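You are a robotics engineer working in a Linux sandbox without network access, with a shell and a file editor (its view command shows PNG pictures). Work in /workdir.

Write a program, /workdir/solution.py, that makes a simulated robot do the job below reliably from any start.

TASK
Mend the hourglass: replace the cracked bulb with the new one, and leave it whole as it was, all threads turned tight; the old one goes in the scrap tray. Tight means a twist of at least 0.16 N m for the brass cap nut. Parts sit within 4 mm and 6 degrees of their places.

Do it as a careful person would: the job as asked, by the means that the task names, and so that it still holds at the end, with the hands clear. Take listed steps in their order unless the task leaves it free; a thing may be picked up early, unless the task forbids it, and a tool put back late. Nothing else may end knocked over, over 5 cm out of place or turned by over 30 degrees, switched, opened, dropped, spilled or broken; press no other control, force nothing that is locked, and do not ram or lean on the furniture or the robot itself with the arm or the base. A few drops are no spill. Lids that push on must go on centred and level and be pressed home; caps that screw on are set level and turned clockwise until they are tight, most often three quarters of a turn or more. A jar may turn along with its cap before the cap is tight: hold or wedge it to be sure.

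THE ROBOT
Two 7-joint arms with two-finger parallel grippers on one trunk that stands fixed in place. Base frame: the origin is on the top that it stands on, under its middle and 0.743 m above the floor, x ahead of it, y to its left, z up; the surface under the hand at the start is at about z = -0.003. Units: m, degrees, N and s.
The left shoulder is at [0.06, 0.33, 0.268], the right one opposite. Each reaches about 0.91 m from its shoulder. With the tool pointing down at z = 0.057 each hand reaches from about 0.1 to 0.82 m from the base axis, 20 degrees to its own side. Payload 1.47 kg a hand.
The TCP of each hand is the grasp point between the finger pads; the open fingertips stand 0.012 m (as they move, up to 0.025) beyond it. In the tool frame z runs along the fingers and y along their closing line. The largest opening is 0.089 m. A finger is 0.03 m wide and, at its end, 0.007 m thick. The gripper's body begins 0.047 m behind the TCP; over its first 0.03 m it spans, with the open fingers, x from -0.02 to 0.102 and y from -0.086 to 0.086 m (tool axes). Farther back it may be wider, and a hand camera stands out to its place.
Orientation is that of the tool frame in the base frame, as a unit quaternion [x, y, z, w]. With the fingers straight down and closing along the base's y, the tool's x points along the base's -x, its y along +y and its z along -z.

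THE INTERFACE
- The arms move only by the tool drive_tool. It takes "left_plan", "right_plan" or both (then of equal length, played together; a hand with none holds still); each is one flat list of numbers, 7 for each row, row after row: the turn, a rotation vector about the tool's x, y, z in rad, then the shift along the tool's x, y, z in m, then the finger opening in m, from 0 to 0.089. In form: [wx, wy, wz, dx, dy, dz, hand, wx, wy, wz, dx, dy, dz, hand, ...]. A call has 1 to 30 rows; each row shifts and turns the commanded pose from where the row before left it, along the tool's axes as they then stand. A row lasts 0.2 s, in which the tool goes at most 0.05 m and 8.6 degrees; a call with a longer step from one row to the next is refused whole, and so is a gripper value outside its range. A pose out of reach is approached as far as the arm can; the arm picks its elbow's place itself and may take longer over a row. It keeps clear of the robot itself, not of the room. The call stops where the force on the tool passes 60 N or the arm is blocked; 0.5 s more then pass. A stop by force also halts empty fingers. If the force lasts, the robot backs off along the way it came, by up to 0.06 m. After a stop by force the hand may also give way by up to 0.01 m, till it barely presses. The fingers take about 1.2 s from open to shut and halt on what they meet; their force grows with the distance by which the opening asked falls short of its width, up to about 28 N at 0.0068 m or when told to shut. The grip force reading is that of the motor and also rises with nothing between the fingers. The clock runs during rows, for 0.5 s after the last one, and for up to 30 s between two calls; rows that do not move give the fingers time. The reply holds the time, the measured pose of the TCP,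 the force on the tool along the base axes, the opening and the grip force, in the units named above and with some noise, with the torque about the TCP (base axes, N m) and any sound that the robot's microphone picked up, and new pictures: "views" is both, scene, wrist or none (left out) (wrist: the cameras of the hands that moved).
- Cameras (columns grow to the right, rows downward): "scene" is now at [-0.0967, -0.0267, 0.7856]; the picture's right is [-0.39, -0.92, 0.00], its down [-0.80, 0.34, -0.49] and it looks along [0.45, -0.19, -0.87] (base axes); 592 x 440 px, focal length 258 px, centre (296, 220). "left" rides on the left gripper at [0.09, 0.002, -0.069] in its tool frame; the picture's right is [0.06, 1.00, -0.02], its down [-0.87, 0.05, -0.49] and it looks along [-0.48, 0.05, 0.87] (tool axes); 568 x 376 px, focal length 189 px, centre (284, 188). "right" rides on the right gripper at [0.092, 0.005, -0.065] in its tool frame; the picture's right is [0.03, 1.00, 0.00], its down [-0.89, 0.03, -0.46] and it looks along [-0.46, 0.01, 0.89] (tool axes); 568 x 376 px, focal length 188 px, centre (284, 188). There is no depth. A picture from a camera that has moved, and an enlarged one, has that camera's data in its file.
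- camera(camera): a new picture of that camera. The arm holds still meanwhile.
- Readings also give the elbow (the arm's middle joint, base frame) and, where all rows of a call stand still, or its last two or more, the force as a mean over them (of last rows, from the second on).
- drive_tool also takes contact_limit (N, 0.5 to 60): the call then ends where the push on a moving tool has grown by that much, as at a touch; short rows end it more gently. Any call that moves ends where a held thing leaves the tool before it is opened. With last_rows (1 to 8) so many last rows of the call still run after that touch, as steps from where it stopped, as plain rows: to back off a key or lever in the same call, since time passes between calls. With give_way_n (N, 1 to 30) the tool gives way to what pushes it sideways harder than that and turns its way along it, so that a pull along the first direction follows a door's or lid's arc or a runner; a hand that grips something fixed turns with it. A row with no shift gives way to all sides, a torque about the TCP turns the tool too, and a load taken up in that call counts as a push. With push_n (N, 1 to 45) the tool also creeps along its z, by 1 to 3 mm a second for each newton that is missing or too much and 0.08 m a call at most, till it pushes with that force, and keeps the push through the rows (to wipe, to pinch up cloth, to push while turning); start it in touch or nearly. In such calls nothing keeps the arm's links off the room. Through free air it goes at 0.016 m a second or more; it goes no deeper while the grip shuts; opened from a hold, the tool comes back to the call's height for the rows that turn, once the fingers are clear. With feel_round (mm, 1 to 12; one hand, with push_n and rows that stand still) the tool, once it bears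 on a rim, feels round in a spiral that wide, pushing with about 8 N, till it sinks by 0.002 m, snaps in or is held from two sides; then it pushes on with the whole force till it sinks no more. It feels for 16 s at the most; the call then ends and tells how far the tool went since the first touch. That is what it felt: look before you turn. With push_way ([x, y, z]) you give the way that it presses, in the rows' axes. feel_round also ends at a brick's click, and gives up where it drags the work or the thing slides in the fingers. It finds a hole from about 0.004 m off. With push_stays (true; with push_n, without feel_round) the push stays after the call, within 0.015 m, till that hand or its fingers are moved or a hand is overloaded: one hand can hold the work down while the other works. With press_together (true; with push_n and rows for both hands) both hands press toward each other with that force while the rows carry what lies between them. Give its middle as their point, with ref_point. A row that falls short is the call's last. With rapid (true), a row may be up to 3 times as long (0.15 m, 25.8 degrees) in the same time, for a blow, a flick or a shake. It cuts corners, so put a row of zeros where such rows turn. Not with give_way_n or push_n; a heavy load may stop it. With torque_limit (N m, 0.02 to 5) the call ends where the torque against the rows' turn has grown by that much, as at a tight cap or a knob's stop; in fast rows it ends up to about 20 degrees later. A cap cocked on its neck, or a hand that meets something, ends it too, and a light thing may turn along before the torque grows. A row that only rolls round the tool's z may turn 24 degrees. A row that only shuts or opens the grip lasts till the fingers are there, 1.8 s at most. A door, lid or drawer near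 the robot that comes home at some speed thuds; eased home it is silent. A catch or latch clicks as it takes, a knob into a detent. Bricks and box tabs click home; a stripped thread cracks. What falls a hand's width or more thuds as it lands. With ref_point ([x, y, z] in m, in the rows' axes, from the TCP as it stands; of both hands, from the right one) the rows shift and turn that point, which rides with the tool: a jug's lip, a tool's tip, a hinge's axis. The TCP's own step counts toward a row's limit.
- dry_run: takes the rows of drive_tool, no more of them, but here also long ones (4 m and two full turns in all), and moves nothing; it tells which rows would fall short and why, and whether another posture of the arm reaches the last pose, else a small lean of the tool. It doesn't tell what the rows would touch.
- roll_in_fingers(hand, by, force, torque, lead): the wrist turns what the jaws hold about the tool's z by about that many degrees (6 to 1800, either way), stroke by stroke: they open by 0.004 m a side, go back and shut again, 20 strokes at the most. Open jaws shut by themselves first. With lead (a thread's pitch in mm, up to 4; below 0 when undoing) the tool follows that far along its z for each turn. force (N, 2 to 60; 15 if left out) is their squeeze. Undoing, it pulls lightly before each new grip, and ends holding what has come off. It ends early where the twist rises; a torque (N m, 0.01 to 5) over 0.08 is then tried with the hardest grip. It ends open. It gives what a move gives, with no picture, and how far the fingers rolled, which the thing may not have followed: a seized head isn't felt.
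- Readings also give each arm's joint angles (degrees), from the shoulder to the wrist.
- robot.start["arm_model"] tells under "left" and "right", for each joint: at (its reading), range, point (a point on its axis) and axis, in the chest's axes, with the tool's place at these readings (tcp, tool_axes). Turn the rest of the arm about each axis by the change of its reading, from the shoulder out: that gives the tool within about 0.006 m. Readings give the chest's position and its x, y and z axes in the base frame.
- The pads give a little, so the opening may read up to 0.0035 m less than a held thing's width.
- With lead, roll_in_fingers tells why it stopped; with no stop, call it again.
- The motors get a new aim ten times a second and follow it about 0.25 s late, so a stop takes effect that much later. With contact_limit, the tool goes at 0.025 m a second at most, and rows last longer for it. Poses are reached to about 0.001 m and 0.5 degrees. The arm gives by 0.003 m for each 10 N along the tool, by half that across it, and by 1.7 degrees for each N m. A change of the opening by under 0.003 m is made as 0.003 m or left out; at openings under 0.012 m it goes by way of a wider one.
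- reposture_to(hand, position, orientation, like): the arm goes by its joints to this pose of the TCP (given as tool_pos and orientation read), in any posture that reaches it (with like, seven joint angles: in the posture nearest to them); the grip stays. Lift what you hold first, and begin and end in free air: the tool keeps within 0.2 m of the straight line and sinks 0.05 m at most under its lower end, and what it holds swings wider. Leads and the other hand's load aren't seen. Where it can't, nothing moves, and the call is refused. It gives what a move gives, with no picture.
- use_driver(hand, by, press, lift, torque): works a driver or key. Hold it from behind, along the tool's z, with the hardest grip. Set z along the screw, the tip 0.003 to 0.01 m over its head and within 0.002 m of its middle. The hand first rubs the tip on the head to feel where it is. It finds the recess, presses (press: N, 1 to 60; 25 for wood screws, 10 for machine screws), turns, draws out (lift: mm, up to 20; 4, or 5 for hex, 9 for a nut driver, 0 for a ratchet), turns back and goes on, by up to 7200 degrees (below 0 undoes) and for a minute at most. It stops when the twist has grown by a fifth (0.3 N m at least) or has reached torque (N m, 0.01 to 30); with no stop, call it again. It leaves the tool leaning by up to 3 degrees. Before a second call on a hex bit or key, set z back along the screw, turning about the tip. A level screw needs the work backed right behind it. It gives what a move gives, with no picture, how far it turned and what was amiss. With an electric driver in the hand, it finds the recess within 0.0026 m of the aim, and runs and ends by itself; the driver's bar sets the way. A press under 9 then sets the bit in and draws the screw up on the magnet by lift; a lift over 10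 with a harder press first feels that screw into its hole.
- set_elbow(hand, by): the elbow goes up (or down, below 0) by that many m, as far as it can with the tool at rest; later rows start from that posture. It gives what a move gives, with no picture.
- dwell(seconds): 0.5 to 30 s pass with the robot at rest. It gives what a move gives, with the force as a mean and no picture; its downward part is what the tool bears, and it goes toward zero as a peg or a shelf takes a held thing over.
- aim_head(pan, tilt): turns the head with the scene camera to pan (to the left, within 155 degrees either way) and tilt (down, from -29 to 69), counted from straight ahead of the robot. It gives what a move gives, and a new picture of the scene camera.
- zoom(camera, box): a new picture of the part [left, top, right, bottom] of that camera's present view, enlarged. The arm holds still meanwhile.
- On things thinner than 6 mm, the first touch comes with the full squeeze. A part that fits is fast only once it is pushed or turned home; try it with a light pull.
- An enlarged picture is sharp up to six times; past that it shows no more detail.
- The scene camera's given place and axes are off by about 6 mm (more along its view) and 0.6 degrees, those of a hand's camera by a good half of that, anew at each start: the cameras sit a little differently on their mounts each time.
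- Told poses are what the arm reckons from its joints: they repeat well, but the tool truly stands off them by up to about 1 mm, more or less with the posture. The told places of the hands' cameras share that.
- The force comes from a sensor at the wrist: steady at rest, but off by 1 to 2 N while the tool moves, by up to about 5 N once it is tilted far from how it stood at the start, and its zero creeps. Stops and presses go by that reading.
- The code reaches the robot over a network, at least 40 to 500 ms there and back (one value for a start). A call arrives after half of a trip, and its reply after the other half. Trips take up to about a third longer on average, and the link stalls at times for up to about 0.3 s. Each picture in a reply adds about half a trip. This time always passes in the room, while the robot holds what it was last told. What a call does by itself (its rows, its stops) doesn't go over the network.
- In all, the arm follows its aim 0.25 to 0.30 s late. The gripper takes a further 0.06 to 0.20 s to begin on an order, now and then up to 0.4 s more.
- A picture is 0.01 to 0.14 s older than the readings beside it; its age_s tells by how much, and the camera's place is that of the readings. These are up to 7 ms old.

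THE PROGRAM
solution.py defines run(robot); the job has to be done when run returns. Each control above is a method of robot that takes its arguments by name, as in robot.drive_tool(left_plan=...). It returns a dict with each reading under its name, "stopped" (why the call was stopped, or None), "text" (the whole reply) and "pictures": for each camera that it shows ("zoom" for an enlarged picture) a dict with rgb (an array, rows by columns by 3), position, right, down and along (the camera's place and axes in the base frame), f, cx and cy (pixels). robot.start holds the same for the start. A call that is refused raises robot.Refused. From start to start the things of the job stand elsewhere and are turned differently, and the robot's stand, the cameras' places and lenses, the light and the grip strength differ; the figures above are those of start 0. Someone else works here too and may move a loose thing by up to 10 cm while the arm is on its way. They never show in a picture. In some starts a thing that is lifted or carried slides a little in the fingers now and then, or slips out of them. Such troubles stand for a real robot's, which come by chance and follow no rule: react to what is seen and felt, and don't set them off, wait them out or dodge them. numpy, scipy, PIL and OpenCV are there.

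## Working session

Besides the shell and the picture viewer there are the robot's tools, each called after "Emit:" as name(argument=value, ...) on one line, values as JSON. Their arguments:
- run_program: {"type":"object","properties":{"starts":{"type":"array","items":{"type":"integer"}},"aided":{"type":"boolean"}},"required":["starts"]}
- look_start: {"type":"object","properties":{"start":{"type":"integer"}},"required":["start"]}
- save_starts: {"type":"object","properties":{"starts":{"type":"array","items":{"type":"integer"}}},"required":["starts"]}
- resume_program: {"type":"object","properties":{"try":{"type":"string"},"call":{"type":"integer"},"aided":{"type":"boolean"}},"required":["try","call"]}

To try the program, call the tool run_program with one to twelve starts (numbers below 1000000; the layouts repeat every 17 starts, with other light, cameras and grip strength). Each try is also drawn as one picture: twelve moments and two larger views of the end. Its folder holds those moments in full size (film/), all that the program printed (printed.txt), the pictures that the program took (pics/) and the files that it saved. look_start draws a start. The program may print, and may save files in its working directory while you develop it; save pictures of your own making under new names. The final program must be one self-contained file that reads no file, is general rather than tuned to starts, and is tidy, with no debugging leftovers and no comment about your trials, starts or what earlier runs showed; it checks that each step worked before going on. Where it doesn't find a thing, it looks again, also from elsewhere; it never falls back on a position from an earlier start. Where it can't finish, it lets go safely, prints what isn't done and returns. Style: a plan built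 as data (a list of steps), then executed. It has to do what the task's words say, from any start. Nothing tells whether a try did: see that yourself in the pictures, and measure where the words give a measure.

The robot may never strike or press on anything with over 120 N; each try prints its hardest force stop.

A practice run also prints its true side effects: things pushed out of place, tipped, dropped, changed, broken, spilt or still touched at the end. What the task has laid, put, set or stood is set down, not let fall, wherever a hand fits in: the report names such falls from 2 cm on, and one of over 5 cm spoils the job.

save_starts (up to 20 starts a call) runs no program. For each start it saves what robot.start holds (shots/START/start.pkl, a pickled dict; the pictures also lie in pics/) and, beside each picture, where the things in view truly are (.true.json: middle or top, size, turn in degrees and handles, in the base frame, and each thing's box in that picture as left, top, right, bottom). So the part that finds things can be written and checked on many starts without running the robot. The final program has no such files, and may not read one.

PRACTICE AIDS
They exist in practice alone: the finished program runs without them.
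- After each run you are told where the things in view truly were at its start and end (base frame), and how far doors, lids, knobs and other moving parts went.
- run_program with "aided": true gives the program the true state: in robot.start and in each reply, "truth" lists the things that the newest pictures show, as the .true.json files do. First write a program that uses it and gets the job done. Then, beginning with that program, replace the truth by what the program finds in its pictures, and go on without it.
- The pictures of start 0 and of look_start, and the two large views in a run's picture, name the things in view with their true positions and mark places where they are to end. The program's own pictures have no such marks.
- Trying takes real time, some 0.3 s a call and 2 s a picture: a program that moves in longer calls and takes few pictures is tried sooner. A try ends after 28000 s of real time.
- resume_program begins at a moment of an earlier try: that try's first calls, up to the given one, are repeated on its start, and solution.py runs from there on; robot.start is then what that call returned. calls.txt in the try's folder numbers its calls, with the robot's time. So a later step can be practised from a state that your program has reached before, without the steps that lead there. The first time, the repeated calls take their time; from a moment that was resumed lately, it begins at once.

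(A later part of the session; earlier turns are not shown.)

```bash
cd /workdir; grep -v '   \. ' runs/012_start0/log.txt | cut -c1-170; sed -n '/STEP 16/,$p' runs/012_start0/log.txt | grep '   \. ' | cut -c1-220
```

```text
   2    0.0 STEP 0 look over the table real 1
   9   11.2 spot leaflet 0.52 [ 0.572 -0.044 -0.003] s0.95 
   9   11.2 spot scrap tray 0.63 [ 0.248  0.132 -0.003] s1.05 
   9   11.2 spot stand 0.19 [ 0.314 -0.408 -0.003] s1.06 err [3. 0. 0.] yaw 21.0 tilt 0
   9   11.2 spot new bulb 0.22 [ 0.338 -0.18  -0.003] s1.04 err [ 2. -1.  0.] yaw 16.0 tilt 0
   9   11.2 spot cork rest 0.49 [ 0.254 -0.048 -0.003] s1.05 
   9   11.2 spot plant 0.23 [ 0.716 -0.524 -0.003] s1.00 
   9   11.2 STEP 1 choose the working arm real 17
  10   19.0 STEP 2 measure the hourglass real 22
  14   25.0 spot stand 0.02 [ 0.316 -0.412 -0.003] s1.06 err [ 5. -4.  0.] yaw 21.0 tilt 0
  22   36.1 spot stand 0.09 [ 0.312 -0.41  -0.003] s1.00 err [ 1. -2.  0.] yaw 21.0 tilt 0
  30   45.8 fit match stand 0.67 [ 0.3112 -0.4057 -0.0045] y-21.2 t0.0 s1.035 moved [ 1.2  0.3 -1.5] err [ 0.2  2.3 -1.5] yaw -0.2 tilt 0
  30   45.8 fit match stand 0.66 [ 0.3128 -0.4075 -0.0047] y-21.1 t0.0 s1.035 moved [-1.2  0.5 -1.7] err [ 1.8  0.5 -1.7] yaw -0.1 tilt 0
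  30   45.8 fit match stand 0.62 [ 0.3118 -0.4104 -0.0006] y-20.8 t0.0 s1.020 moved [-0.2 -0.4  2.4] err [ 0.8 -2.4  2.4] yaw 0.2 tilt 0
  30   45.8 fit match stand 0.63 [ 0.3094 -0.4073 -0.0048] y-21.1 t0.0 s1.035 moved [ 1.4  0.7 -1.8] err [-1.6  0.7 -1.8] yaw -0.1 tilt 0
  30   45.8 fit calibrate stand 0.66 [ 0.3111 -0.4075 -0.0047] y-21.1 t0.0 s1.038 moved [0. 0. 0.] err [ 0.1  0.5 -1.7] yaw -0.1 tilt 0
  35   55.5 STEP 3 make room to work real 66
  35   55.5 STEP 4 take off the first cap nut real 66
  39   60.2 fit match stand 0.65 [ 0.3113 -0.4077 -0.0053] y-21.2 t0.0 s1.038 moved [ 0.2 -0.2 -0.1] err [ 0.3  0.3 -2.3] yaw -0.2 tilt 0
  69  151.5 STEP 5 take off the second cap nut real 238
  73  158.0 fit match stand 0.61 [ 0.312  -0.4081 -0.0054] y-21.2 t0.0 s1.038 moved [ 0.8 -0.5 -0.2] err [ 0.  -0.1 -2.4] yaw -0.2 tilt 0
 103  245.9 STEP 6 take off the third cap nut real 409
 107  252.0 fit match stand 0.59 [ 0.3134 -0.4064 -0.0056] y-18.8 t0.0 s1.038 moved [ 1.4  1.8 -0.4] err [ 0.4 -0.4 -2.6] yaw 0.2 tilt 0
 137  337.8 STEP 7 take off the top plate real 569
 141  344.1 fit match stand 0.52 [ 0.3119 -0.4053 -0.0056] y-16.7 t0.0 s1.038 moved [-1.5  1.1 -0.4] err [ 0.9 -0.3 -2.6] yaw 0.3 tilt 0
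 156  372.4 STEP 8 take off the cork collar real 607
 160  379.3 fit match stand 0.52 [ 0.3113 -0.405  -0.0055] y-16.6 t0.0 s1.038 moved [-0.6  0.3 -0.3] err [ 0.3  0.  -2.5] yaw 0.4 tilt 0
 175  405.3 STEP 9 put the cracked bulb in the scrap tray real 643
 179  413.5 spot scrap tray 0.62 [ 0.25    0.146  -0.0052] s0.95 err [ 7.  19.  -2.2] yaw 29.0 tilt 0
 183  422.0 fit match stand 0.54 [ 0.3115 -0.4048 -0.0057] y-16.6 t0.0 s1.038 moved [ 0.1  0.1 -0.5] err [ 0.5  0.2 -2.7] yaw 0.4 tilt 0
 196  455.0 STEP 10 put in the new bulb real 697
 200  463.4 fit match stand 0.57 [ 0.3113 -0.4049 -0.0055] y-16.6 t0.0 s1.038 moved [-0.1 -0.1 -0.3] err [ 0.3  0.1 -2.5] yaw 0.4 tilt 0
 204  471.1 spot new bulb 0.34 [ 0.334  -0.178  -0.0052] s1.04 err [-2.   1.  -2.2] yaw 16.0 tilt 0
 208  476.3 fit match new bulb 0.87 [ 0.3356 -0.1794 -0.0037] y0.0 t0.0 s1.038 moved [ 1.6 -1.4  1.5] err [-0.4 -0.4 -0.7] yaw 16.0 tilt 0
 227  516.5 fit match new bulb 0.89 [ 0.3125 -0.4051  0.0164] y-16.6 t0.0 s1.038 moved [ 1.1 -0.2 -0.2] err [ 0.5 -0.1 -0.6] yaw -14.6 tilt 0
 227  516.5 STEP 11 put on the cork collar real 762
 231  521.1 fit match stand 0.55 [ 0.3112 -0.4047 -0.0058] y-16.6 t0.0 s1.038 moved [-0.1  0.3 -0.7] err [ 0.2  0.3 -2.8] yaw 0.4 tilt 0
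 235  527.1 fit match new bulb 0.87 [ 0.3122 -0.4052  0.0164] y-16.6 t0.0 s1.038 moved [ 1.  -0.6 -0.3] err [ 0.2 -0.2 -0.6] yaw -14.6 tilt 0
 239  533.6 fit match cork collar 0.85 [ 0.4844 -0.3602 -0.0036] y-24.3 t0.0 s1.038 moved [-1.2  0.1  1.5] err [-0.6 -0.2 -0.6] yaw -0.3 tilt 0
 259  566.2 fit match cork collar 0.84 [ 0.312  -0.4053  0.1479] y-16.6 t0.0 s1.038 moved [ 0.7 -0.7  0. ] err [-0.  -0.3 -0.1] yaw 1.4 tilt 0
 259  566.2 STEP 12 put on the top plate real 814
 263  571.1 fit match stand 0.53 [ 0.3115 -0.4049 -0.0056] y-16.6 t0.0 s1.038 moved [ 0.2 -0.2 -0.4] err [ 0.5  0.1 -2.6] yaw 0.4 tilt 0
 267  578.6 fit match top plate 0.70 [ 0.274  -0.6013 -0.0034] y-51.7 t0.0 s1.038 moved [-0.8 -0.7  1.7] err [-0.  -0.3 -0.4] yaw 0.3 tilt 0
 287  611.9 fit match top plate 0.61 [ 0.312  -0.4046  0.1591] y-17.0 t0.0 s1.038 moved [ 0.6  0.2 -0.7] err [ 0.  -0.6 -0.9] yaw -0.0 tilt 0
 287  611.9 STEP 13 screw on the first cap nut real 862
 291  616.7 fit match stand 0.54 [ 0.3122 -0.4046 -0.0057] y-17.0 t0.0 s1.038 moved [ 0.7  0.3 -0.6] err [ 1.2  0.4 -2.7] yaw -0.0 tilt 0
 295  623.9 fit match first cap nut 0.54 [ 0.4548 -0.5097 -0.0025] y163.7 t0.0 s1.038 moved [ 0.2 -0.3  2.7] err [-0.2  0.3  0.5] yaw 30.7 tilt 0
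 329  720.3 fit match first cap nut 0.49 [ 0.3655 -0.4216  0.1724] y-17.0 t0.0 s1.038 moved [ 1.8 -1.1  0.1] err [0.5 0.4 0.4] yaw 55.0 tilt 0
 329  720.3 STEP 14 screw on the second cap nut real 1026
 333  725.4 fit match stand 0.56 [ 0.3168 -0.4019 -0.006 ] y-21.9 t0.0 s1.038 moved [ 4.6  2.7 -0.9] err [ 0.8  0.1 -3. ] yaw 0.1 tilt 0
 337  732.8 fit match second cap nut 0.55 [ 0.4699 -0.4355 -0.0028] y-125.9 t0.0 s1.038 moved [0.4 0.5 2.4] err [-0.1  0.5  0.2] yaw 31.1 tilt 0
 370  825.6 fit match second cap nut 0.49 [ 0.3108 -0.3496  0.1724] y-21.9 t0.0 s1.038 moved [ 1.6 -1.1  0.2] err [-0.2 -0.6  0.4] yaw -20.9 tilt 0
 370  825.6 STEP 15 screw on the third cap nut real 1203
 374  830.5 fit match stand 0.61 [ 0.3159 -0.4027 -0.0056] y-25.1 t0.0 s1.038 moved [-0.9 -0.7 -0.4] err [ 0.9 -0.7 -2.6] yaw -0.1 tilt 0
 378  838.6 fit match third cap nut 0.55 [ 0.4124 -0.57   -0.0025] y-105.8 t0.0 s1.038 moved [1.7 0.2 2.7] err [0.4 0.  0.5] yaw 24.2 tilt 0
 412  934.9 fit match third cap nut 0.55 [ 0.2719 -0.434   0.1725] y-25.1 t0.0 s1.038 moved [ 0.2 -0.5  0.3] err [-0.1 -0.   0.5] yaw 21.9 tilt 0
 412  934.9 STEP 16 hold the stand real 1388
 416  939.9 fit match stand 0.61 [ 0.3155 -0.4035 -0.005 ] y-25.1 t0.0 s1.038 moved [-0.4 -0.8  0.2] err [ 0.5  0.5 -2. ] yaw -0.1 tilt 0
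 420  951.1   dry every row is in reach
 425  960.9 STEP 17 tighten the first cap nut real 1419
 434  975.4 STEP 18 tighten the second cap nut real 1461
 443  988.5 STEP 19 tighten the third cap nut real 1501
 452 1003.8 STEP 20 let go of the stand real 1543
 454 1007.9 TROUBLE the left arm fell short (out of reach)
 459 1017.3 STEP 21 put the hourglass back in its place real 1563
 463 1023.1 fit match stand 0.61 [ 0.3143 -0.4049 -0.005 ] y-27.2 t0.0 s1.038 moved [-1.2 -1.3  0.2] err [ 0.3  0.1 -2. ] yaw -0.2 tilt 0
 475 1045.8 fit match stand 0.61 [ 0.311  -0.4077 -0.005 ] y-21.1 t0.0 s1.038 moved [-0.1 -0.2  0.2] err [ 0.   0.3 -2. ] yaw -0.1 tilt 0
 475 1045.8 STEP 22 take the hands away real 1611
 476 1051.0 END real 1614
 413  936.9   . r travel/follow/move 3 [ 0.317  -0.4019  0.2678] tw88 F [0.7, 0.5, -1.0] T -0.02 w 0.0501 q [8, -45, -17, 146, -13, 78, -74]
 415  939.9   . r travel/follow/move 10 [ 0.315  -0.403   0.2683] tw-96 F [1.0, 0.3, -1.2] T -0.02 w 0.0501 q [-41, -46, 19, 146, 14, 79, 81]
 417  945.6   . r travel/follow/move 11 [ 0.3587 -0.3297  0.4235] tw0 F [0.7, 0.3, -0.8] T -0.02 w 0.0327 q [-12, -31, 8, 113, 4, 98, -5]
 418  947.9   . l _run_code/<module>/hold_stand 2 [0.2778 0.6288 0.4026] tw-8 F [0.4, -0.7, 0.7] T -0.02 w 0.0 q [-2, -19, -48, 100, 1, 100, -1]
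 419  951.1   . l <module>/hold_stand/reposture 0 [ 0.3946 -0.3137  0.2716] tw32 F [0.5, -0.5, 0.6] T -0.1 w 0.0 q [50, 39, 1, 69, 53, 64, -2]
 421  954.5   . l <module>/hold_stand/move 8 [ 0.3923 -0.3161  0.0815] tw32 F [0.1, -0.5, 0.7] T -0.05 w 0.0 q [49, 53, 4, 74, 61, 51, -19]
 422  956.1   . l <module>/hold_stand/move 4 [ 0.3678 -0.3573  0.0522] tw35 F [0.6, 0.0, 0.7] T -0.05 w 0.0 q [53, 60, 5, 66, 60, 48, -17]
 423  957.8   . l <module>/hold_stand/creep 9 [ 0.3679 -0.3575  0.0463] tw35 F [0.3, -0.5, 1.4] T -0.06 w 0.0 q [53, 61, 6, 66, 60, 47, -17] STOP in row 5 (left hand): the force on the tool changed by as much as was aske
 424  959.1   . l <module>/hold_stand/creep 6 [ 0.368  -0.3575  0.0463] tw35 F [0.4, -0.5, 1.5] T -0.07 w 0.0 q [53, 61, 6, 66, 60, 47, -17] STOP in row 3 (left hand): the force on the tool changed by as much as was aske
 425  960.9   . l _run_code/<module>/hold_stand 5 [ 0.369  -0.3596  0.0462] tw35 F [-4.1, 8.6, 20.4] T -0.11 w 0.0 q [53, 62, 6, 65, 60, 47, -18]
 426  963.3   . r travel/follow/move 8 [ 0.3641 -0.4262  0.2253] tw40 F [0.9, 0.4, -0.5] T -0.01 w 0.0327 q [-10, -30, -7, 145, -4, 65, -37] oF [-4.0, 8.3, 20.4]
 427  964.2   . r reach_for/settle/move 1 [ 0.3649 -0.426   0.225 ] tw40 F [0.9, 0.4, -0.8] T -0.01 w 0.0327 q [-10, -30, -7, 145, -4, 65, -37] oF [-3.8, 8.4, 20.4]
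 428  965.2   . r reach_for/settle/move 1 [ 0.3638 -0.4272  0.2253] tw40 F [1.0, 0.4, -1.0] T -0.01 w 0.0327 q [-10, -30, -7, 145, -4, 65, -36] oF [-4.0, 8.2, 20.2]
 429  967.4   . r tighten_nut/reach_for/creep 7 [ 0.364  -0.427   0.1987] tw40 F [1.0, 0.3, -0.9] T -0.01 w 0.0327 q [-10, -28, -7, 148, -4, 60, -36] oF [-3.9, 8.3, 20.4]
 430  968.4   . r reach_for/settle/move 1 [ 0.364  -0.4268  0.199 ] tw40 F [0.9, 0.7, -1.0] T -0.01 w 0.0327 q [-10, -28, -7, 148, -4, 60, -36] oF [-3.9, 8.1, 20.3]
 431  969.3   . r reach_for/settle/move 1 [ 0.3647 -0.4257  0.1993] tw40 F [1.1, 0.5, -1.0] T -0.02 w 0.0327 q [-10, -28, -7, 148, -4, 60, -37] oF [-4.0, 8.0, 20.4]
 432  972.8   . r <module>/tighten_nut/stroke 23 [ 0.3644 -0.428   0.1984] tw20 F [0.4, -1.0, -0.6] T -0.18 w 0.0201 q [-13, -28, -4, 148, -2, 60, -18] oF [-2.7, 4.0, 18.8] STOP in row 9 (right hand): the torque grew by 
 433  974.4   . r tighten_nut/leave/let_go 2 [ 0.3644 -0.428   0.1986] tw20 F [0.9, 0.4, -0.9] T -0.02 w 0.0327 q [-13, -28, -4, 148, -2, 60, -18] oF [-2.6, 3.9, 18.8]
 434  975.4   . r rise/follow/move 1 [ 0.3647 -0.4279  0.2326] tw20 F [0.9, 0.4, -0.6] T -0.02 w 0.0327 q [-13, -30, -4, 144, -2, 66, -18] oF [-2.8, 4.1, 18.7]
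 435  977.2   . r travel/follow/move 5 [ 0.31   -0.3493  0.2247] tw-8 F [1.2, 0.1, -0.5] T -0.01 w 0.0327 q [-12, -46, 6, 155, 5, 71, 4] oF [-2.4, 3.6, 18.4]
 436  978.1   . r reach_for/settle/move 1 [ 0.3112 -0.3494  0.225 ] tw-8 F [1.0, 0.3, -0.8] T -0.01 w 0.0327 q [-12, -46, 6, 155, 5, 71, 4] oF [-2.7, 4.0, 18.9]
 437  979.1   . r reach_for/settle/move 1 [ 0.3115 -0.3504  0.2252] tw-8 F [0.8, 0.4, -0.7] T -0.02 w 0.0327 q [-12, -46, 6, 154, 4, 71, 3] oF [-2.7, 3.8, 18.9]
 438  981.3   . r tighten_nut/reach_for/creep 7 [ 0.3106 -0.3505  0.1987] tw-7 F [1.0, 0.6, -0.8] T -0.02 w 0.0327 q [-12, -45, 6, 158, 5, 66, 3] oF [-2.6, 3.8, 18.7]
 439  982.2   . r reach_for/settle/move 1 [ 0.3116 -0.3495  0.1989] tw-8 F [0.7, 0.3, -0.6] T -0.02 w 0.0327 q [-12, -45, 6, 159, 5, 66, 3] oF [-2.6, 3.9, 18.9]
 440  983.2   . r reach_for/settle/move 1 [ 0.3103 -0.3494  0.1979] tw-8 F [1.1, 0.2, -0.7] T -0.01 w 0.0327 q [-12, -45, 7, 158, 5, 66, 4] oF [-2.7, 3.9, 18.7]
 441  985.8   . r <module>/tighten_nut/stroke 22 [ 0.3104 -0.3493  0.1981] tw-18 F [1.0, 0.2, -0.9] T -0.23 w 0.0204 q [-14, -45, 8, 158, 6, 67, 12] oF [-2.5, 3.7, 18.6] STOP in row 5 (right hand): the torque grew by the
 442  987.4   . r tighten_nut/leave/let_go 2 [ 0.3103 -0.3492  0.1982] tw-18 F [0.9, 0.1, -1.0] T -0.02 w 0.0333 q [-14, -45, 8, 158, 6, 67, 12] oF [-2.5, 3.7, 18.6]
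 443  988.5   . r rise/follow/move 1 [ 0.3105 -0.349   0.2337] tw-18 F [0.9, 0.6, -0.8] T -0.02 w 0.0333 q [-14, -47, 8, 154, 6, 73, 12] oF [-3.1, 4.4, 19.8]
 444  990.2   . r travel/follow/move 5 [ 0.2716 -0.4348  0.2249] tw40 F [0.7, 0.5, -0.9] T -0.01 w 0.0333 q [-12, -51, -12, 157, -10, 74, -30] oF [-2.9, 4.3, 19.8]
 445  991.2   . r reach_for/settle/move 1 [ 0.2715 -0.4348  0.225 ] tw40 F [0.7, 0.5, -0.7] T -0.01 w 0.0333 q [-12, -51, -12, 157, -10, 74, -30] oF [-3.0, 4.2, 19.7]
 446  992.2   . r reach_for/settle/move 1 [ 0.2714 -0.4346  0.225 ] tw40 F [1.0, 0.4, -0.9] T -0.01 w 0.0333 q [-12, -51, -12, 156, -9, 74, -30] oF [-2.9, 4.0, 19.8]
 447  994.4   . r tighten_nut/reach_for/creep 7 [ 0.271  -0.4342  0.1987] tw40 F [0.8, 0.5, -0.6] T -0.01 w 0.0333 q [-12, -50, -13, 160, -10, 70, -30] oF [-2.8, 3.9, 19.7]
 448  995.3   . r reach_for/settle/move 1 [ 0.2707 -0.4339  0.1986] tw40 F [1.1, 0.3, -0.9] T -0.01 w 0.0333 q [-12, -51, -12, 161, -10, 69, -30] oF [-2.6, 3.9, 19.7]
 449  996.3   . r reach_for/settle/move 1 [ 0.2717 -0.4349  0.1986] tw40 F [0.6, 0.4, -0.6] T -0.01 w 0.0333 q [-12, -50, -13, 160, -10, 69, -30] oF [-2.7, 3.9, 19.6]
 450 1000.9   . r <module>/tighten_nut/stroke 22 [ 0.2712 -0.4344  0.1988] tw4 F [1.5, 0.3, -0.8] T -0.21 w 0.0201 q [-21, -49, -5, 161, -4, 69, 0] oF [-2.4, 2.2, 19.0] STOP in row 12 (right hand): the torque grew by the
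 451 1002.9   . r tighten_nut/leave/let_go 2 [ 0.2712 -0.4344  0.1989] tw5 F [1.0, 0.0, -0.7] T -0.01 w 0.0327 q [-21, -49, -5, 161, -4, 69, -1] oF [-2.2, 2.2, 19.1]
 452 1003.8   . r rise/follow/move 1 [ 0.2713 -0.4347  0.233 ] tw5 F [0.8, 0.2, -0.7] T -0.01 w 0.0327 q [-20, -50, -5, 156, -4, 75, -1] oF [-2.2, 2.4, 19.1]
 453 1006.5   . r travel/follow/move 9 [ 0.3596 -0.3291  0.4227] tw-0 F [0.7, 0.5, -0.7] T -0.01 w 0.0327 q [-10, -31, 6, 113, 3, 98, -4] oF [-1.7, 1.1, 18.6]
 454 1007.9   . l <module>/release_stand/move 3 [ 0.3685 -0.3603  0.0461] tw35 F [0.9, -3.0, 5.5] T -0.06 w 0.0 q [53, 62, 6, 65, 60, 47, -17]
 455 1009.0   . r travel/follow/move 2 [ 0.3579 -0.3294  0.4237] tw0 F [0.6, 0.2, -0.8] T -0.01 w 0.0327 q [-10, -31, 6, 113, 3, 98, -4] oF [0.9, -2.9, 5.6]
 456 1010.4   . l <module>/release_stand/move 3 [ 0.368  -0.3569  0.0534] tw35 F [0.4, -0.2, 0.6] T -0.08 w 0.0 q [53, 60, 6, 66, 59, 48, -16]
 457 1011.8   . l <module>/release_stand/move 3 [ 0.393  -0.3158  0.0811] tw32 F [0.5, -0.5, 0.9] T -0.09 w 0.0 q [48, 53, 6, 75, 59, 50, -19]
 458 1014.1   . l <module>/release_stand/move 8 [ 0.393  -0.3149  0.2717] tw32 F [0.4, -0.5, 0.6] T -0.08 w 0.0 q [50, 39, 2, 69, 52, 63, -1]
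 459 1017.3   . l <module>/release_stand/reposture 0 [0.2791 0.6287 0.403 ] tw-7 F [0.2, -0.5, 0.9] T -0.02 w 0.0 q [-2, -19, -49, 100, 1, 100, -1]
 460 1020.0   . r travel/follow/move 9 [ 0.3153 -0.4035  0.2681] tw88 F [1.0, 0.2, -0.8] T -0.01 w 0.0495 q [7, -45, -17, 146, -12, 78, -74]
 462 1023.1   . r travel/follow/move 10 [ 0.3158 -0.4036  0.2685] tw-88 F [0.7, 0.2, -1.0] T -0.01 w 0.0495 q [-39, -46, 17, 146, 13, 78, 74]
 464 1027.4   . r travel/follow/move 7 [ 0.314  -0.4048  0.2251] tw-0 F [0.9, 0.5, -0.9] T -0.02 w 0.0375 q [-16, -42, -1, 153, 0, 69, 0]
 465 1029.6   . r shift_stand/reach_for/creep 7 [ 0.314  -0.4046  0.199 ] tw-0 F [0.5, 0.2, -0.5] T -0.01 w 0.0375 q [-16, -41, -1, 157, 0, 65, 0]
 466 1030.6   . r reach_for/settle/move 1 [ 0.3139 -0.4043  0.2006] tw-0 F [0.6, 0.2, -0.7] T -0.01 w 0.0375 q [-16, -42, 0, 157, -1, 65, 1]
 467 1031.6   . r reach_for/settle/move 1 [ 0.3151 -0.4056  0.1995] tw0 F [0.7, 0.1, -0.4] T -0.01 w 0.0375 q [-16, -41, -1, 156, 0, 64, 0]
 468 1033.3   . r put_back/shift_stand/close_on 2 [ 0.3152 -0.4051  0.1994] tw0 F [1.5, 2.5, -0.4] T 0.02 w 0.024 q [-16, -41, -1, 156, 0, 64, 0]
 469 1037.3   . r put_back/shift_stand/move 12 [ 0.3119 -0.4078  0.1996] tw7 F [1.9, -0.7, -0.5] T 0.03 w 0.024 q [-16, -42, -2, 157, -1, 65, -6]
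 470 1039.7   . r shift_stand/leave/let_go 2 [ 0.3114 -0.4078  0.1996] tw7 F [0.9, 0.1, -0.6] T -0.01 w 0.0372 q [-16, -42, -2, 157, -1, 65, -6]
 471 1040.7   . r rise/follow/move 1 [ 0.3114 -0.408   0.2332] tw7 F [0.8, 0.2, -0.8] T -0.01 w 0.0372 q [-16, -43, -2, 152, -1, 71, -6]
 472 1042.7   . r travel/follow/move 6 [ 0.3113 -0.4073  0.2682] tw88 F [0.6, 0.2, -0.8] T -0.02 w 0.0501 q [6, -46, -17, 146, -13, 79, -74]
 474 1045.8   . r travel/follow/move 10 [ 0.3112 -0.4074  0.2684] tw-88 F [0.8, 0.3, -0.5] T -0.01 w 0.0501 q [-41, -46, 17, 146, 13, 79, 74]
 476 1051.0   . r travel/follow/move 11 [ 0.3588 -0.3296  0.4228] tw0 F [0.7, 0.0, -0.6] T -0.01 w 0.0501 q [-13, -32, 8, 113, 4, 98, -5]
```

View /workdir/runs/012_start0/film.png

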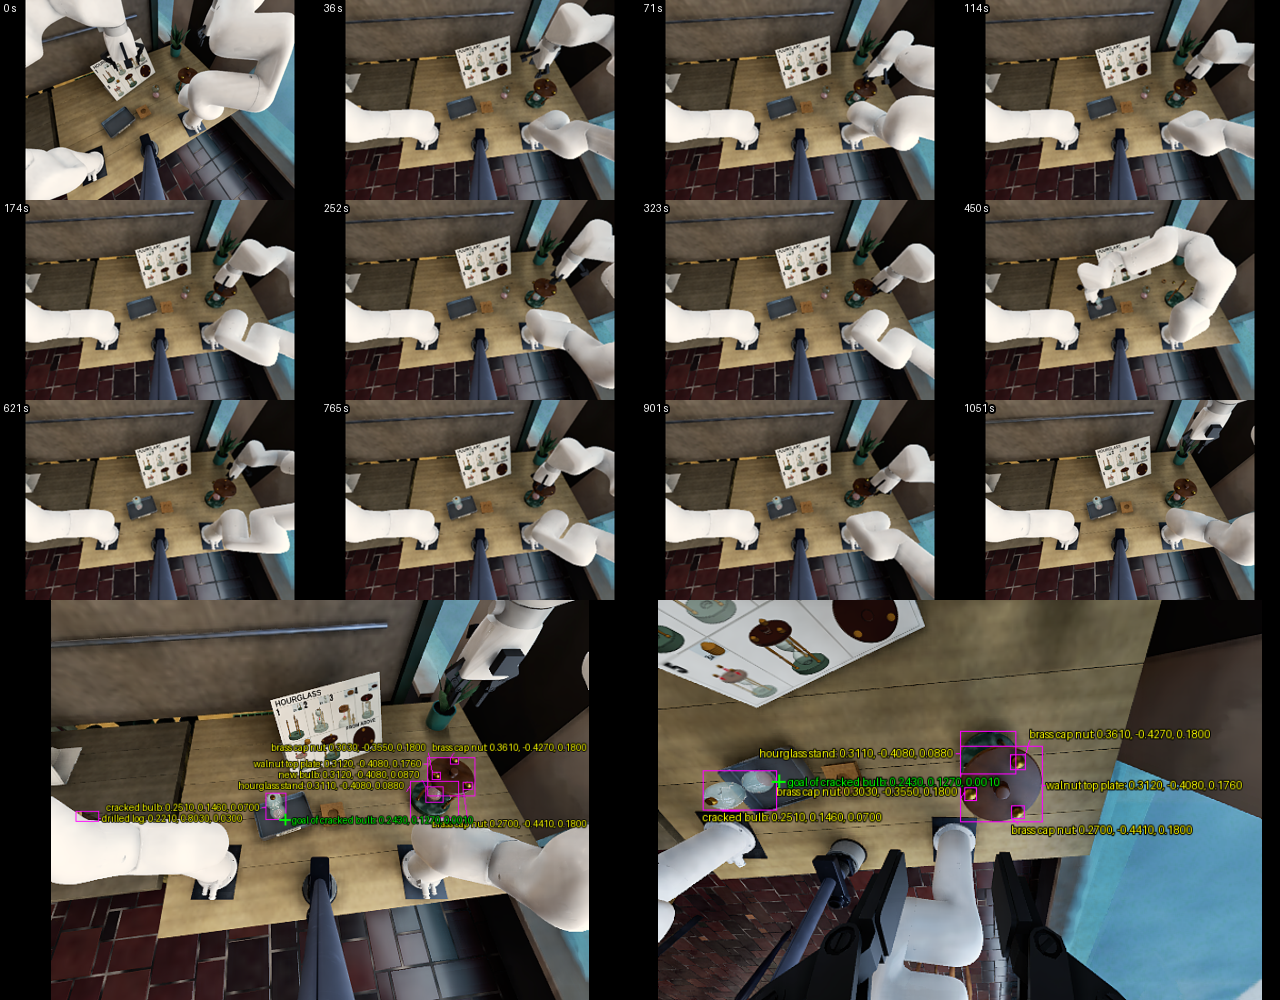

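```bash
cd /workdir && cat > lv.sh <<'E'
#!/bin/bash
# lv.sh RUN FROM TO [pattern to drop]
awk -v a=$2 -v b=$3 '$1>=a && $1<=b' runs/$1/log.txt | grep -v -E "${4:-XXXX}" | sed -e 's/_run_code\///; s/<module>\///; s/travel\/follow\/move/go/; s/(\(left\|right\) hand): the //; s/force on the tool changed.*/contact/; s/, /,/g; s/  */ /g; s/\([[ -]\)0\./\1./g' | cut -c1-${W:-170}
E
chmod +x lv.sh; ./lv.sh 012_start27 9 20; echo; ./lv.sh 012_start1 9 52 'settle| go '; ./lv.sh 012_start1 53 174 'settle| go |stroke 16'
```

```text
 9 19.4 . r choose_arms/reposture 0 [ .4094 -.3304 .4504] tw0 F [-.4,0.1,0.1] T .0 w .0888 q [1,-20,-1,100,0,100,0]
 9 19.4 STEP 2 measure the hourglass real 25
 10 24.6 . l go 21 [ .3158 -.1442 .2841] tw-88 F [.1,-.4,0.6] T .0 w .0888 q [34,14,32,93,-8,76,-83]
 12 28.0 . l go 10 [ .3146 -.1433 .2835] tw88 F [-.1,-.1,0.3] T .0 w .0888 q [47,12,17,93,-3,75,90]
 13 28.0 spot stand .01 [ .322 -.142 -.003] s1.06 err [ 1. -3. 1.] yaw -24.0 tilt 0
 14 30.9 . l go 8 [ .1271 -.2037 .3188] tw128 F [.2,-.1,0.1] T .01 w .0888 q [63,13,24,87,-6,81,132]
 14 30.9 TROUBLE the left arm fell short (out of reach)
 15 33.1 . l go 6 [ .3145 -.143 .2835] tw96 F [.1,0.0,0.3] T .0 w .0888 q [47,12,16,94,-3,75,98]
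 17 36.5 . l go 10 [ .3135 -.1445 .2831] tw-88 F [.0,-.1,-.1] T .01 w .0888 q [32,14,34,93,-8,76,-82]
 18 36.5 spot stand .02 [ .322 -.142 -.003] s1.06 err [ 1. -3. 1.] yaw -24.0 tilt 0
 19 41.5 . l go 18 [ .1258 -.2039 .32 ] tw136 F [.0,0.1,0.0] T .0 w .0888 q [62,13,25,87,-5,81,140]
 19 41.5 TROUBLE the left arm fell short (out of reach)
 20 43.8 . l go 6 [ .3154 -.143 .2853] tw96 F [.2,-.2,0.0] T .0 w .0888 q [45,12,18,93,-4,75,99]

 9 11.6 spot leaflet .56 [ .596 -.08 -.003] s1.00 
 9 11.6 spot scrap tray .57 [ .296 .192 -.003] s0.95 err [ 8. -11. 2.] yaw -29.0 tilt 0
 9 11.6 spot stand .21 [ .23 -.198 -.003] s0.94 err [-7. 2. 2.] yaw 43.0 tilt 0
 9 11.6 spot new bulb .17 [ .374 -.036 -.003] s0.96 err [-4. -1. 2.] yaw 32.0 tilt 0
 9 11.6 spot cork rest .36 [ .308 -.03 -.003] s0.95 
 9 11.6 spot plant .31 [ .596 -.572 -.003] s1.00 
 9 11.6 STEP 1 choose the working arm real 18
 10 21.0 . r choose_arms/reposture 0 [ .4532 -.3371 .2608] tw9 F [.0,-.3,-.4] T -.03 w .0889 q [112,-22,-110,100,-2,100,2]
 10 21.0 STEP 2 measure the hourglass real 24
 11 26.5 . l go 23 [ .231 -.1979 .2862] tw88 F [-.3,-.1,0.4] T -.01 w .0889 q [37,19,42,88,-13,77,97]
 13 29.8 . l go 10 [ .229 -.1974 .2828] tw-88 F [-.1,-.2,0.4] T .01 w .0889 q [19,33,72,87,-31,83,-68]
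 14 29.8 spot stand .05 [ .238 -.202 -.003] s0.94 err [ 1. -2. 2.] yaw 43.0 tilt 0
 15 34.1 . l go 14 [-.0092 -.2209 .2848] tw-120 F [-.7,-.2,0.7] T .01 w .0889 q [42,39,80,86,-39,87,-96]
 17 36.3 . l go 4 [-.0084 -.221 .2835] tw-152 F [-.2,0.2,-.1] T .01 w .0889 q [40,44,86,86,-44,90,-125]
 19 42.0 . l go 21 [ .4371 -.0772 .2849] tw-88 F [-.5,0.0,0.4] T .01 w .0889 q [-7,34,74,87,-32,84,-67]
 21 45.3 . l go 10 [ .4377 -.0771 .2838] tw88 F [-.4,-.2,0.0] T .01 w .0889 q [12,20,43,88,-14,78,97]
 22 45.3 spot stand .23 [ .234 -.2 -.003] s0.94 err [-3. . 2.] yaw 43.0 tilt 0
 23 48.9 . l go 9 [ .2344 -.1998 .2393] tw136 F [-.3,-.3,0.7] T .01 w .0889 q [36,21,43,94,-15,71,146]
 25 51.5 . l go 6 [ .2333 -.2001 .2392] tw48 F [-.6,-.2,0.5] T .01 w .0889 q [24,28,60,93,-25,73,64]
 27 54.0 . l go 6 [ .2337 -.2 .2389] tw-40 F [-.3,-.2,0.0] T .0 w .0889 q [16,39,76,92,-38,79,-15]
 29 56.6 . l go 6 [ .2347 -.2001 .2391] tw-136 F [.2,0.1,0.2] T -.01 w .0889 q [15,52,88,90,-52,89,-105]
 30 56.6 fit match stand .66 [ .2341 -.1999 -.0041] y-43.7 t0.0 s0.930 moved [ .1 .1 -1.1] err [-2.9 .1 .9] yaw -.7 tilt 0
 30 56.6 fit match stand .70 [ .2362 -.1975 -.004 ] y-43.8 t0.0 s0.930 moved [ .2 .5 -1. ] err [-.8 2.5 1. ] yaw -.8 tilt 0
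 30 56.6 fit match stand .66 [ .239 -.1995 -.004 ] y-43.8 t0.0 s0.930 moved [ 1. .5 -1. ] err [2. .5 1. ] yaw -.8 tilt 0
 30 56.6 fit match stand .61 [ .2368 -.2023 -.0041] y-43.8 t0.0 s0.930 moved [ .8 -.3 -1.1] err [-.2 -2.3 .9] yaw -.8 tilt 0
 30 56.6 fit calibrate stand .66 [ .2366 -.1998 -.0071] y-43.8 t0.0 s0.941 moved [. . .] err [-.4 .2 -2.1] yaw -.8 tilt 0
 31 61.2 . l go 2 [ .2362 -.2001 .2126] tw-136 F [-.2,-.1,0.3] T .0 w .0 q [14,54,87,93,-54,86,-104]
 32 62.5 . l calibrate 2 [ .236 -.2002 .2125] tw-136 F [-.3,-.1,0.3] T .0 w .0 q [14,54,87,93,-54,86,-104]
 33 65.2 . l calibrate/creep 15 [ .236 -.1998 .1974] tw-136 F [-.3,-.3,0.7] T .0 w .0 q [13,54,86,95,-54,84,-103] STOP in row 10 contact
 34 66.5 . l calibrate/creep 8 [ .236 -.1996 .1974] tw-136 F [-.4,0.7,0.8] T .01 w .0 q [13,54,86,95,-54,84,-103] STOP in row 2 contact
 35 67.5 . l rise/follow/move 1 [ .2368 -.1997 .2226] tw-136 F [-.3,-.1,0.0] T .0 w .0 q [14,52,87,92,-52,86,-104]
 35 67.5 STEP 3 make room to work real 84
 36 70.0 . l go 8 [ .373 -.0357 .2506] tw-88 F [-.3,0.0,0.6] T .01 w .0 q [-28,40,98,109,-41,80,-57]
 38 73.3 . l go 10 [ .3739 -.0371 .2504] tw88 F [-.2,-.3,0.3] T .0 w .0 q [-22,6,73,111,-6,68,93]
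 39 73.3 spot new bulb .26 [ .376 -.034 -.0063] s0.94 err [-2. 1. -1.3] yaw 32.0 tilt 0
 40 77.0 . l go 11 [ .2372 -.1999 .2051] tw0 F [-.1,-.4,0.3] T -.01 w .0361 q [15,43,76,95,-43,77,27]
 43 81.1 . l shift_stand/reach_for/creep 6 [ .236 -.1994 .1804] tw-0 F [-.7,0.4,0.9] T .01 w .0361 q [15,45,75,97,-45,74,28]
 46 85.1 . l make_room/shift_stand/close_on 2 [ .237 -.2006 .1819] tw0 F [.8,0.4,0.6] T -.05 w .022 q [16,45,75,97,-45,75,28]
 47 88.9 . l make_room/shift_stand/move 15 [ .2672 -.1899 .1821] tw-3 F [-.4,-.4,-11.3] T .01 w .022 q [12,44,75,97,-45,74,25]
 48 90.6 . l shift_stand/leave/let_go 2 [ .2669 -.1904 .182 ] tw-3 F [-.3,0.0,0.6] T .01 w .035 q [12,44,75,97,-45,74,25]
 49 91.6 . l rise/follow/move 1 [ .2666 -.1899 .2139] tw-3 F [.0,-.4,0.1] T .0 w .035 q [12,43,77,94,-43,78,24]
 50 93.7 . l go 6 [ .2661 -.1903 .2486] tw-88 F [-.1,0.1,0.2] T -.01 w .0498 q [11,53,90,88,-53,91,-56]
 52 97.0 . l go 10 [ .2667 -.19 .2479] tw88 F [-.5,-.1,0.2] T .0 w .0498 q [20,30,63,91,-27,76,106]
 53 97.0 fit match stand .64 [ .2666 -.1896 -.0063] y-43.7 t0.0 s0.941 moved [ . .2 -. ] err [-.4 .4 -1.3] yaw -.7 tilt 0
 53 97.0 STEP 4 take off the first cap nut real 137
 54 100.8 . l go 2 [ .267 -.1893 .2486] tw88 F [.1,0.0,0.4] T .0 w .0498 q [18,29,64,92,-27,76,105]
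 56 104.1 . l go 10 [ .2662 -.1894 .2481] tw-96 F [-.5,0.1,0.3] T .0 w .0498 q [11,54,91,89,-54,92,-64]
 57 104.1 fit match stand .65 [ .2667 -.1897 -.0063] y-43.8 t0.0 s0.941 moved [ .1 -.1 -. ] err [-.3 .3 -1.3] yaw -.8 tilt 0
 58 108.7 . l go 6 [ .3018 -.2237 .2057] tw-152 F [-.6,0.2,0.2] T .0 w .0315 q [18,64,89,79,-64,94,-120]
 59 110.9 . l take_off_nut/reach_for/creep 7 [ .3024 -.2233 .1804] tw-152 F [-.2,-.4,0.2] T .01 w .0315 q [18,65,87,82,-65,91,-119]
 62 117.5 . l take_off_nut/stroke 15 [ .3022 -.2244 .1813] tw152 F [1.3,-1.3,-.7] T .02 w .0182 q [31,38,49,85,-29,70,169]
 64 126.6 . l take_off_nut/stroke 15 [ .3035 -.2224 .1837] tw152 F [1.6,2.1,1.1] T .0 w .0182 q [30,38,49,85,-30,71,170]
 66 135.2 . l take_off_nut/stroke 15 [ .3016 -.2235 .1846] tw152 F [3.0,-.5,0.2] T .01 w .0182 q [30,37,50,86,-30,70,170]
 68 144.2 . l take_off_nut/stroke 15 [ .3022 -.2242 .184 ] tw153 F [3.0,-2.2,-.5] T .01 w .0182 q [30,38,50,85,-30,71,170]
 69 145.9 . l take_off_nut/is_threaded/creep 6 [ .3022 -.2242 .1839] tw153 F [2.1,-2.1,-.7] T .01 w .0182 q [30,38,50,85,-30,71,170] STOP in row 4 contact
 71 154.6 . l take_off_nut/stroke 15 [ .3033 -.2232 .1869] tw152 F [3.8,-.5,1.0] T .01 w .0186 q [30,38,50,84,-30,72,170]
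 72 156.3 . l take_off_nut/is_threaded/creep 6 [ .3023 -.224 .1868] tw152 F [1.6,-2.4,-.6] T .01 w .0186 q [30,38,50,84,-30,72,170] STOP in row 4 contact
 74 165.3 . l take_off_nut/stroke 15 [ .3035 -.2231 .1886] tw152 F [4.4,1.1,2.3] T .03 w .0186 q [30,38,50,85,-30,72,170]
 75 167.0 . l take_off_nut/is_threaded/creep 6 [ .304 -.2232 .1884] tw152 F [2.0,-.4,-.4] T .01 w .0186 q [30,38,50,85,-30,72,170] STOP in row 4 contact
 77 175.9 . l take_off_nut/stroke 15 [ .3054 -.2229 .1892] tw152 F [4.0,-1.5,2.4] T .06 w .0182 q [30,37,50,85,-30,71,169]
 78 177.9 . l take_off_nut/is_threaded/creep 6 [ .3059 -.223 .1889] tw151 F [1.4,-2.4,-.2] T .03 w .0179 q [30,37,50,85,-30,71,169] STOP in row 6 contact
 80 186.6 . l take_off_nut/stroke 15 [ .3058 -.2223 .1884] tw152 F [4.3,0.6,2.7] T .02 w .0182 q [30,37,50,85,-30,71,170]
 81 188.1 . l take_off_nut/is_threaded/creep 6 [ .3072 -.2222 .1884] tw152 F [2.0,-2.0,-.7] T .01 w .0179 q [30,37,50,85,-30,71,169] STOP in row 4 contact
 83 196.8 . l take_off_nut/stroke 15 [ .3037 -.2199 .1902] tw151 F [3.0,8.5,8.2] T -.46 w .0182 q [31,38,50,83,-30,74,168]
 84 198.8 . l take_off_nut/is_threaded/creep 6 [ .3061 -.2181 .1889] tw150 F [3.2,2.7,-.6] T .0 w .0182 q [31,38,50,84,-30,74,168] STOP in row 6 contact
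 86 207.9 . l take_off_nut/stroke 15 [ .3027 -.2247 .1899] tw152 F [4.3,-.2,2.9] T .02 w .0186 q [30,38,50,84,-30,72,169]
 87 209.5 . l take_off_nut/is_threaded/creep 6 [ .3025 -.2253 .1897] tw151 F [1.3,-2.8,-.4] T .02 w .0186 q [30,38,50,84,-30,72,169] STOP in row 4 contact
 89 218.4 . l take_off_nut/stroke 15 [ .3034 -.2246 .1885] tw152 F [2.1,-3.7,0.8] T .01 w .0182 q [31,37,49,85,-30,71,169]
 90 220.6 . l take_off_nut/is_threaded/creep 6 [ .3036 -.2234 .1892] tw151 F [1.6,-2.5,-.7] T -.01 w .0179 q [31,37,49,85,-30,71,169] STOP in row 6 contact
 90 220.6 TROUBLE the first cap nut does not come off
 91 222.0 . l recover/let_go 2 [ .3031 -.2233 .1891] tw152 F [2.0,-2.7,-1.1] T .02 w .0308 q [30,37,49,85,-29,71,169]
 92 223.6 . l rise/follow/move 3 [ .3014 -.2232 .2707] tw152 F [-.5,-.2,0.2] T .0 w .0312 q [33,34,49,74,-25,83,166]
 93 225.6 . l go 5 [ .2666 -.1898 .2485] tw96 F [-.5,0.5,-.1] T .0 w .0502 q [18,30,65,91,-29,76,114]
 95 229.2 . l go 10 [ .2679 -.1894 .2498] tw-88 F [-.5,0.2,0.3] T -.01 w .0502 q [11,56,93,88,-56,93,-55]
 96 229.2 fit match stand .63 [ .2847 -.1984 -.0065] y-56.3 t0.0 s0.941 moved [18. -8.7 -.2] err [-.3 -.4 -1.5] yaw -.3 tilt 0
 97 233.7 . l go 6 [ .3112 -.2388 .2061] tw-152 F [-.2,0.1,0.1] T .0 w .0312 q [23,65,88,73,-65,96,-122]
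 100 237.8 . l take_off_nut/reach_for/creep 6 [ .3119 -.2387 .1852] tw-152 F [-.2,0.2,0.4] T .0 w .0312 q [21,67,88,76,-67,94,-121]
 103 244.4 . l take_off_nut/stroke 15 [ .3131 -.2397 .187 ] tw152 F [1.3,-2.8,-.2] T -.01 w .0182 q [31,43,52,79,-34,74,170]
 104 245.9 . l take_off_nut/is_threaded/creep 6 [ .3132 -.2399 .1868] tw152 F [.1,-.4,-.5] T .01 w .0182 q [31,43,52,78,-34,74,170] STOP in row 3 contact
 106 254.8 . l take_off_nut/stroke 15 [ .3124 -.238 .1862] tw152 F [2.1,1.1,-1.0] T -.01 w .0182 q [32,43,52,78,-34,75,171]
 107 256.3 . l take_off_nut/is_threaded/creep 6 [ .3115 -.239 .1861] tw153 F [.1,-2.2,-1.4] T .01 w .0182 q [32,43,52,78,-34,75,171] STOP in row 4 contact
 109 265.2 . l take_off_nut/stroke 15 [ .3124 -.238 .1866] tw152 F [2.1,-.9,-.1] T .0 w .0182 q [32,43,52,78,-34,75,171]
 110 267.0 . l take_off_nut/is_threaded/creep 6 [ .312 -.2384 .1865] tw152 F [1.1,-1.9,-.1] T .0 w .0182 q [32,43,52,78,-34,75,171] STOP in row 5 contact
 112 276.0 . l take_off_nut/stroke 15 [ .3131 -.2388 .1865] tw153 F [2.0,1.0,0.1] T .01 w .0182 q [31,43,52,78,-34,75,171]
 113 278.1 . l take_off_nut/is_threaded/creep 6 [ .3112 -.2393 .192 ] tw152 F [-.1,0.0,0.1] T .0 w .0182 q [32,43,52,78,-33,76,170]
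 114 282.6 . l go 18 [ .1258 -.1039 .0392] tw-0 F [.1,0.0,0.2] T .0 w .0182 q [6,55,79,130,-67,61,45]
 117 288.5 . l set_down/lower/creep 19 [ .126 -.1048 .0211] tw-0 F [-.1,0.0,0.5] T .01 w .0182 q [8,56,76,129,-69,59,46] STOP in row 15 contact
 118 289.8 . l set_down/lower/creep 6 [ .126 -.1047 .0211] tw-0 F [-.2,0.2,0.8] T .0 w .0182 q [8,56,76,129,-69,59,46] STOP in row 2 contact
 119 291.4 . l lay_aside/set_down/let_go 2 [ .126 -.1047 .0211] tw-0 F [-.2,-.1,0.4] T .0 w .0312 q [8,56,76,129,-69,59,46]
 120 292.7 . l rise/follow/move 1 [ .1262 -.1042 .0497] tw-0 F [-.2,0.3,0.0] T .0 w .0312 q [5,54,80,130,-65,61,44]
 120 292.7 STEP 5 take off the second cap nut real 588
 121 295.9 . l go 12 [ .2839 -.1989 .2474] tw-88 F [-.4,-.1,0.0] T -.01 w .0505 q [14,60,94,84,-61,97,-54]
 123 299.3 . l go 10 [ .2848 -.1988 .2486] tw88 F [.1,-.3,0.5] T .0 w .0505 q [17,40,72,86,-38,82,112]
 124 299.3 fit match stand .62 [ .2872 -.2002 -.0066] y-57.9 t0.0 s0.941 moved [ 2.5 -1.8 -.4] err [-.8 -.2 -1.6] yaw .1 tilt 0
 125 304.9 . l go 14 [ .3102 -.1567 .2057] tw-152 F [-.5,-.1,0.4] T .0 w .0315 q [4,71,101,96,-70,98,-112]
 127 308.2 . l take_off_nut/reach_for/creep 7 [ .31 -.1572 .1811] tw-152 F [-.1,0.0,0.3] T .0 w .0312 q [3,72,99,97,-71,96,-112]
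 128 312.8 . l take_off_nut/stroke 15 [ .3097 -.1573 .1815] tw152 F [.3,-.1,-.3] T .01 w .0182 q [10,33,65,101,-32,67,173]
 130 321.6 . l take_off_nut/stroke 15 [ .3103 -.1571 .1835] tw152 F [-.7,-.9,-.8] T .01 w .0179 q [13,30,60,101,-28,66,171]
 132 330.5 . l take_off_nut/stroke 15 [ .3103 -.1568 .184 ] tw152 F [.2,-.8,-2.3] T .01 w .0182 q [14,28,57,102,-26,65,170]
 134 339.4 . l take_off_nut/stroke 15 [ .3103 -.1568 .1841] tw152 F [.7,-.7,-2.4] T -.01 w .0182 q [14,28,58,102,-26,65,170]
 135 340.9 . l take_off_nut/is_threaded/creep 6 [ .3103 -.1568 .1841] tw152 F [-.2,0.5,0.3] T .01 w .0182 q [14,28,58,102,-26,65,170] STOP in row 3 contact
 137 349.6 . l take_off_nut/stroke 15 [ .3102 -.1567 .1848] tw152 F [.4,-.3,-1.2] T .0 w .0182 q [14,28,58,102,-26,65,170]
 138 351.1 . l take_off_nut/is_threaded/creep 6 [ .3101 -.1567 .1848] tw152 F [-.4,0.7,0.3] T .0 w .0182 q [14,28,58,102,-26,65,170] STOP in row 3 contact
 140 360.0 . l take_off_nut/stroke 15 [ .3103 -.157 .1856] tw152 F [.4,0.9,0.4] T .0 w .0182 q [14,28,58,101,-26,65,170]
 141 361.5 . l take_off_nut/is_threaded/creep 6 [ .3103 -.157 .1856] tw152 F [.2,0.4,0.3] T .01 w .0182 q [14,28,58,101,-26,65,169] STOP in row 3 contact
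 143 370.4 . l take_off_nut/stroke 15 [ .3094 -.1564 .186 ] tw152 F [.6,3.3,0.3] T -.01 w .0182 q [14,28,58,102,-26,65,170]
 144 372.1 . l take_off_nut/is_threaded/creep 6 [ .3092 -.1566 .1862] tw152 F [-.1,2.6,0.3] T -.01 w .0182 q [14,28,58,102,-26,65,170] STOP in row 4 contact
 146 381.0 . l take_off_nut/stroke 15 [ .3121 -.1572 .1875] tw152 F [2.4,1.1,0.0] T -.01 w .0182 q [14,28,58,101,-26,65,170]
 147 383.0 . l take_off_nut/is_threaded/creep 6 [ .3103 -.1578 .192 ] tw152 F [-.2,0.0,-.1] T .01 w .0182 q [14,28,58,101,-26,66,169]
 148 388.2 . l go 20 [ .1855 -.044 .0391] tw-72 F [-.3,0.0,-.2] T .0 w .0182 q [41,8,30,144,-9,28,-65]
 151 394.2 . l set_down/lower/creep 19 [ .1855 -.0445 .0205] tw-72 F [.0,0.1,0.4] T .0 w .0182 q [42,12,28,144,-13,25,-62] STOP in row 16 contact
 152 395.5 . l set_down/lower/creep 6 [ .1855 -.0445 .0205] tw-72 F [.0,0.2,0.4] T .0 w .0182 q [42,12,28,144,-13,25,-62] STOP in row 2 contact
 153 397.1 . l lay_aside/set_down/let_go 2 [ .1855 -.0445 .0204] tw-72 F [.0,0.1,0.3] T .0 w .0315 q [42,12,28,144,-13,25,-62]
 154 398.2 . l rise/follow/move 1 [ .1852 -.0438 .0495] tw-72 F [-.1,0.3,0.0] T .0 w .0315 q [40,6,31,145,-6,30,-67]
 154 398.2 STEP 6 take off the third cap nut real 767
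 155 401.3 . l go 10 [ .2876 -.2009 .2482] tw-88 F [.3,0.0,0.5] T .0 w .0505 q [42,23,31,87,-12,74,-80]
 157 404.6 . l go 10 [ .2861 -.2002 .2484] tw88 F [-.2,0.1,0.4] T .0 w .0505 q [60,20,8,88,-3,72,90]
 158 404.6 fit match stand .59 [ .2895 -.1976 -.0068] y-58.4 t0.0 s0.941 moved [ 2.3 2.7 -.5] err [-.5 .4 -1.8] yaw -.4 tilt 0
 159 410.0 . l go 14 [ .2407 -.1989 .2049] tw-153 F [-.2,0.0,-.1] T .0 w .0315 q [39,22,38,97,-15,66,-142]
 162 414.4 . l take_off_nut/reach_for/creep 7 [ .2405 -.199 .1811] tw-152 F [-.1,-.2,0.8] T .01 w .0315 q [39,23,38,100,-16,62,-142]
 165 420.9 . l take_off_nut/stroke 15 [ .2397 -.1981 .1818] tw152 F [-1.9,0.4,-1.0] T -.01 w .0179 q [75,19,-4,100,1,61,151]
 167 429.8 . l take_off_nut/stroke 15 [ .2391 -.2007 .1835] tw152 F [-4.1,-2.2,-.4] T .0 w .0179 q [74,19,-4,100,2,61,151]
 169 439.6 . l take_off_nut/stroke 15 [ .2382 -.1992 .185 ] tw152 F [-4.9,-1.9,1.4] T -.01 w .0182 q [74,19,-4,100,2,62,151]
 171 449.4 . l take_off_nut/stroke 15 [ .2389 -.2033 .1928] tw153 F [-8.4,-4.7,11.7] T .02 w .0182 q [73,19,-2,99,1,62,152]
 172 451.4 . l take_off_nut/is_threaded/creep 6 [ .2403 -.2013 .1934] tw152 F [-6.4,-3.6,6.3] T -.01 w .0182 q [73,19,-2,99,1,62,152]
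 173 455.3 . l go 17 [.2215 .0318 .2051] tw-1 F [-.6,1.5,-7.9] T .02 w .0186 q [88,-26,-23,144,-13,61,10] {'stops so far': '1,the hardest at 73 N'} STOP in row 15 force o
 173 455.3 TROUBLE the left arm fell short (stopped in row 15 force on the tool passed its limit at 73 N (the readings are from after the stop); the commanded pose is now
 174 458.3 . l recover/creep 7 [.2215 .0317 .2257] tw-1 F [-.2,0.1,-11.4] T -.01 w .0186 q [87,-28,-22,142,-12,64,10] {'stops so far': '1,the hardest at 73 N'}
```

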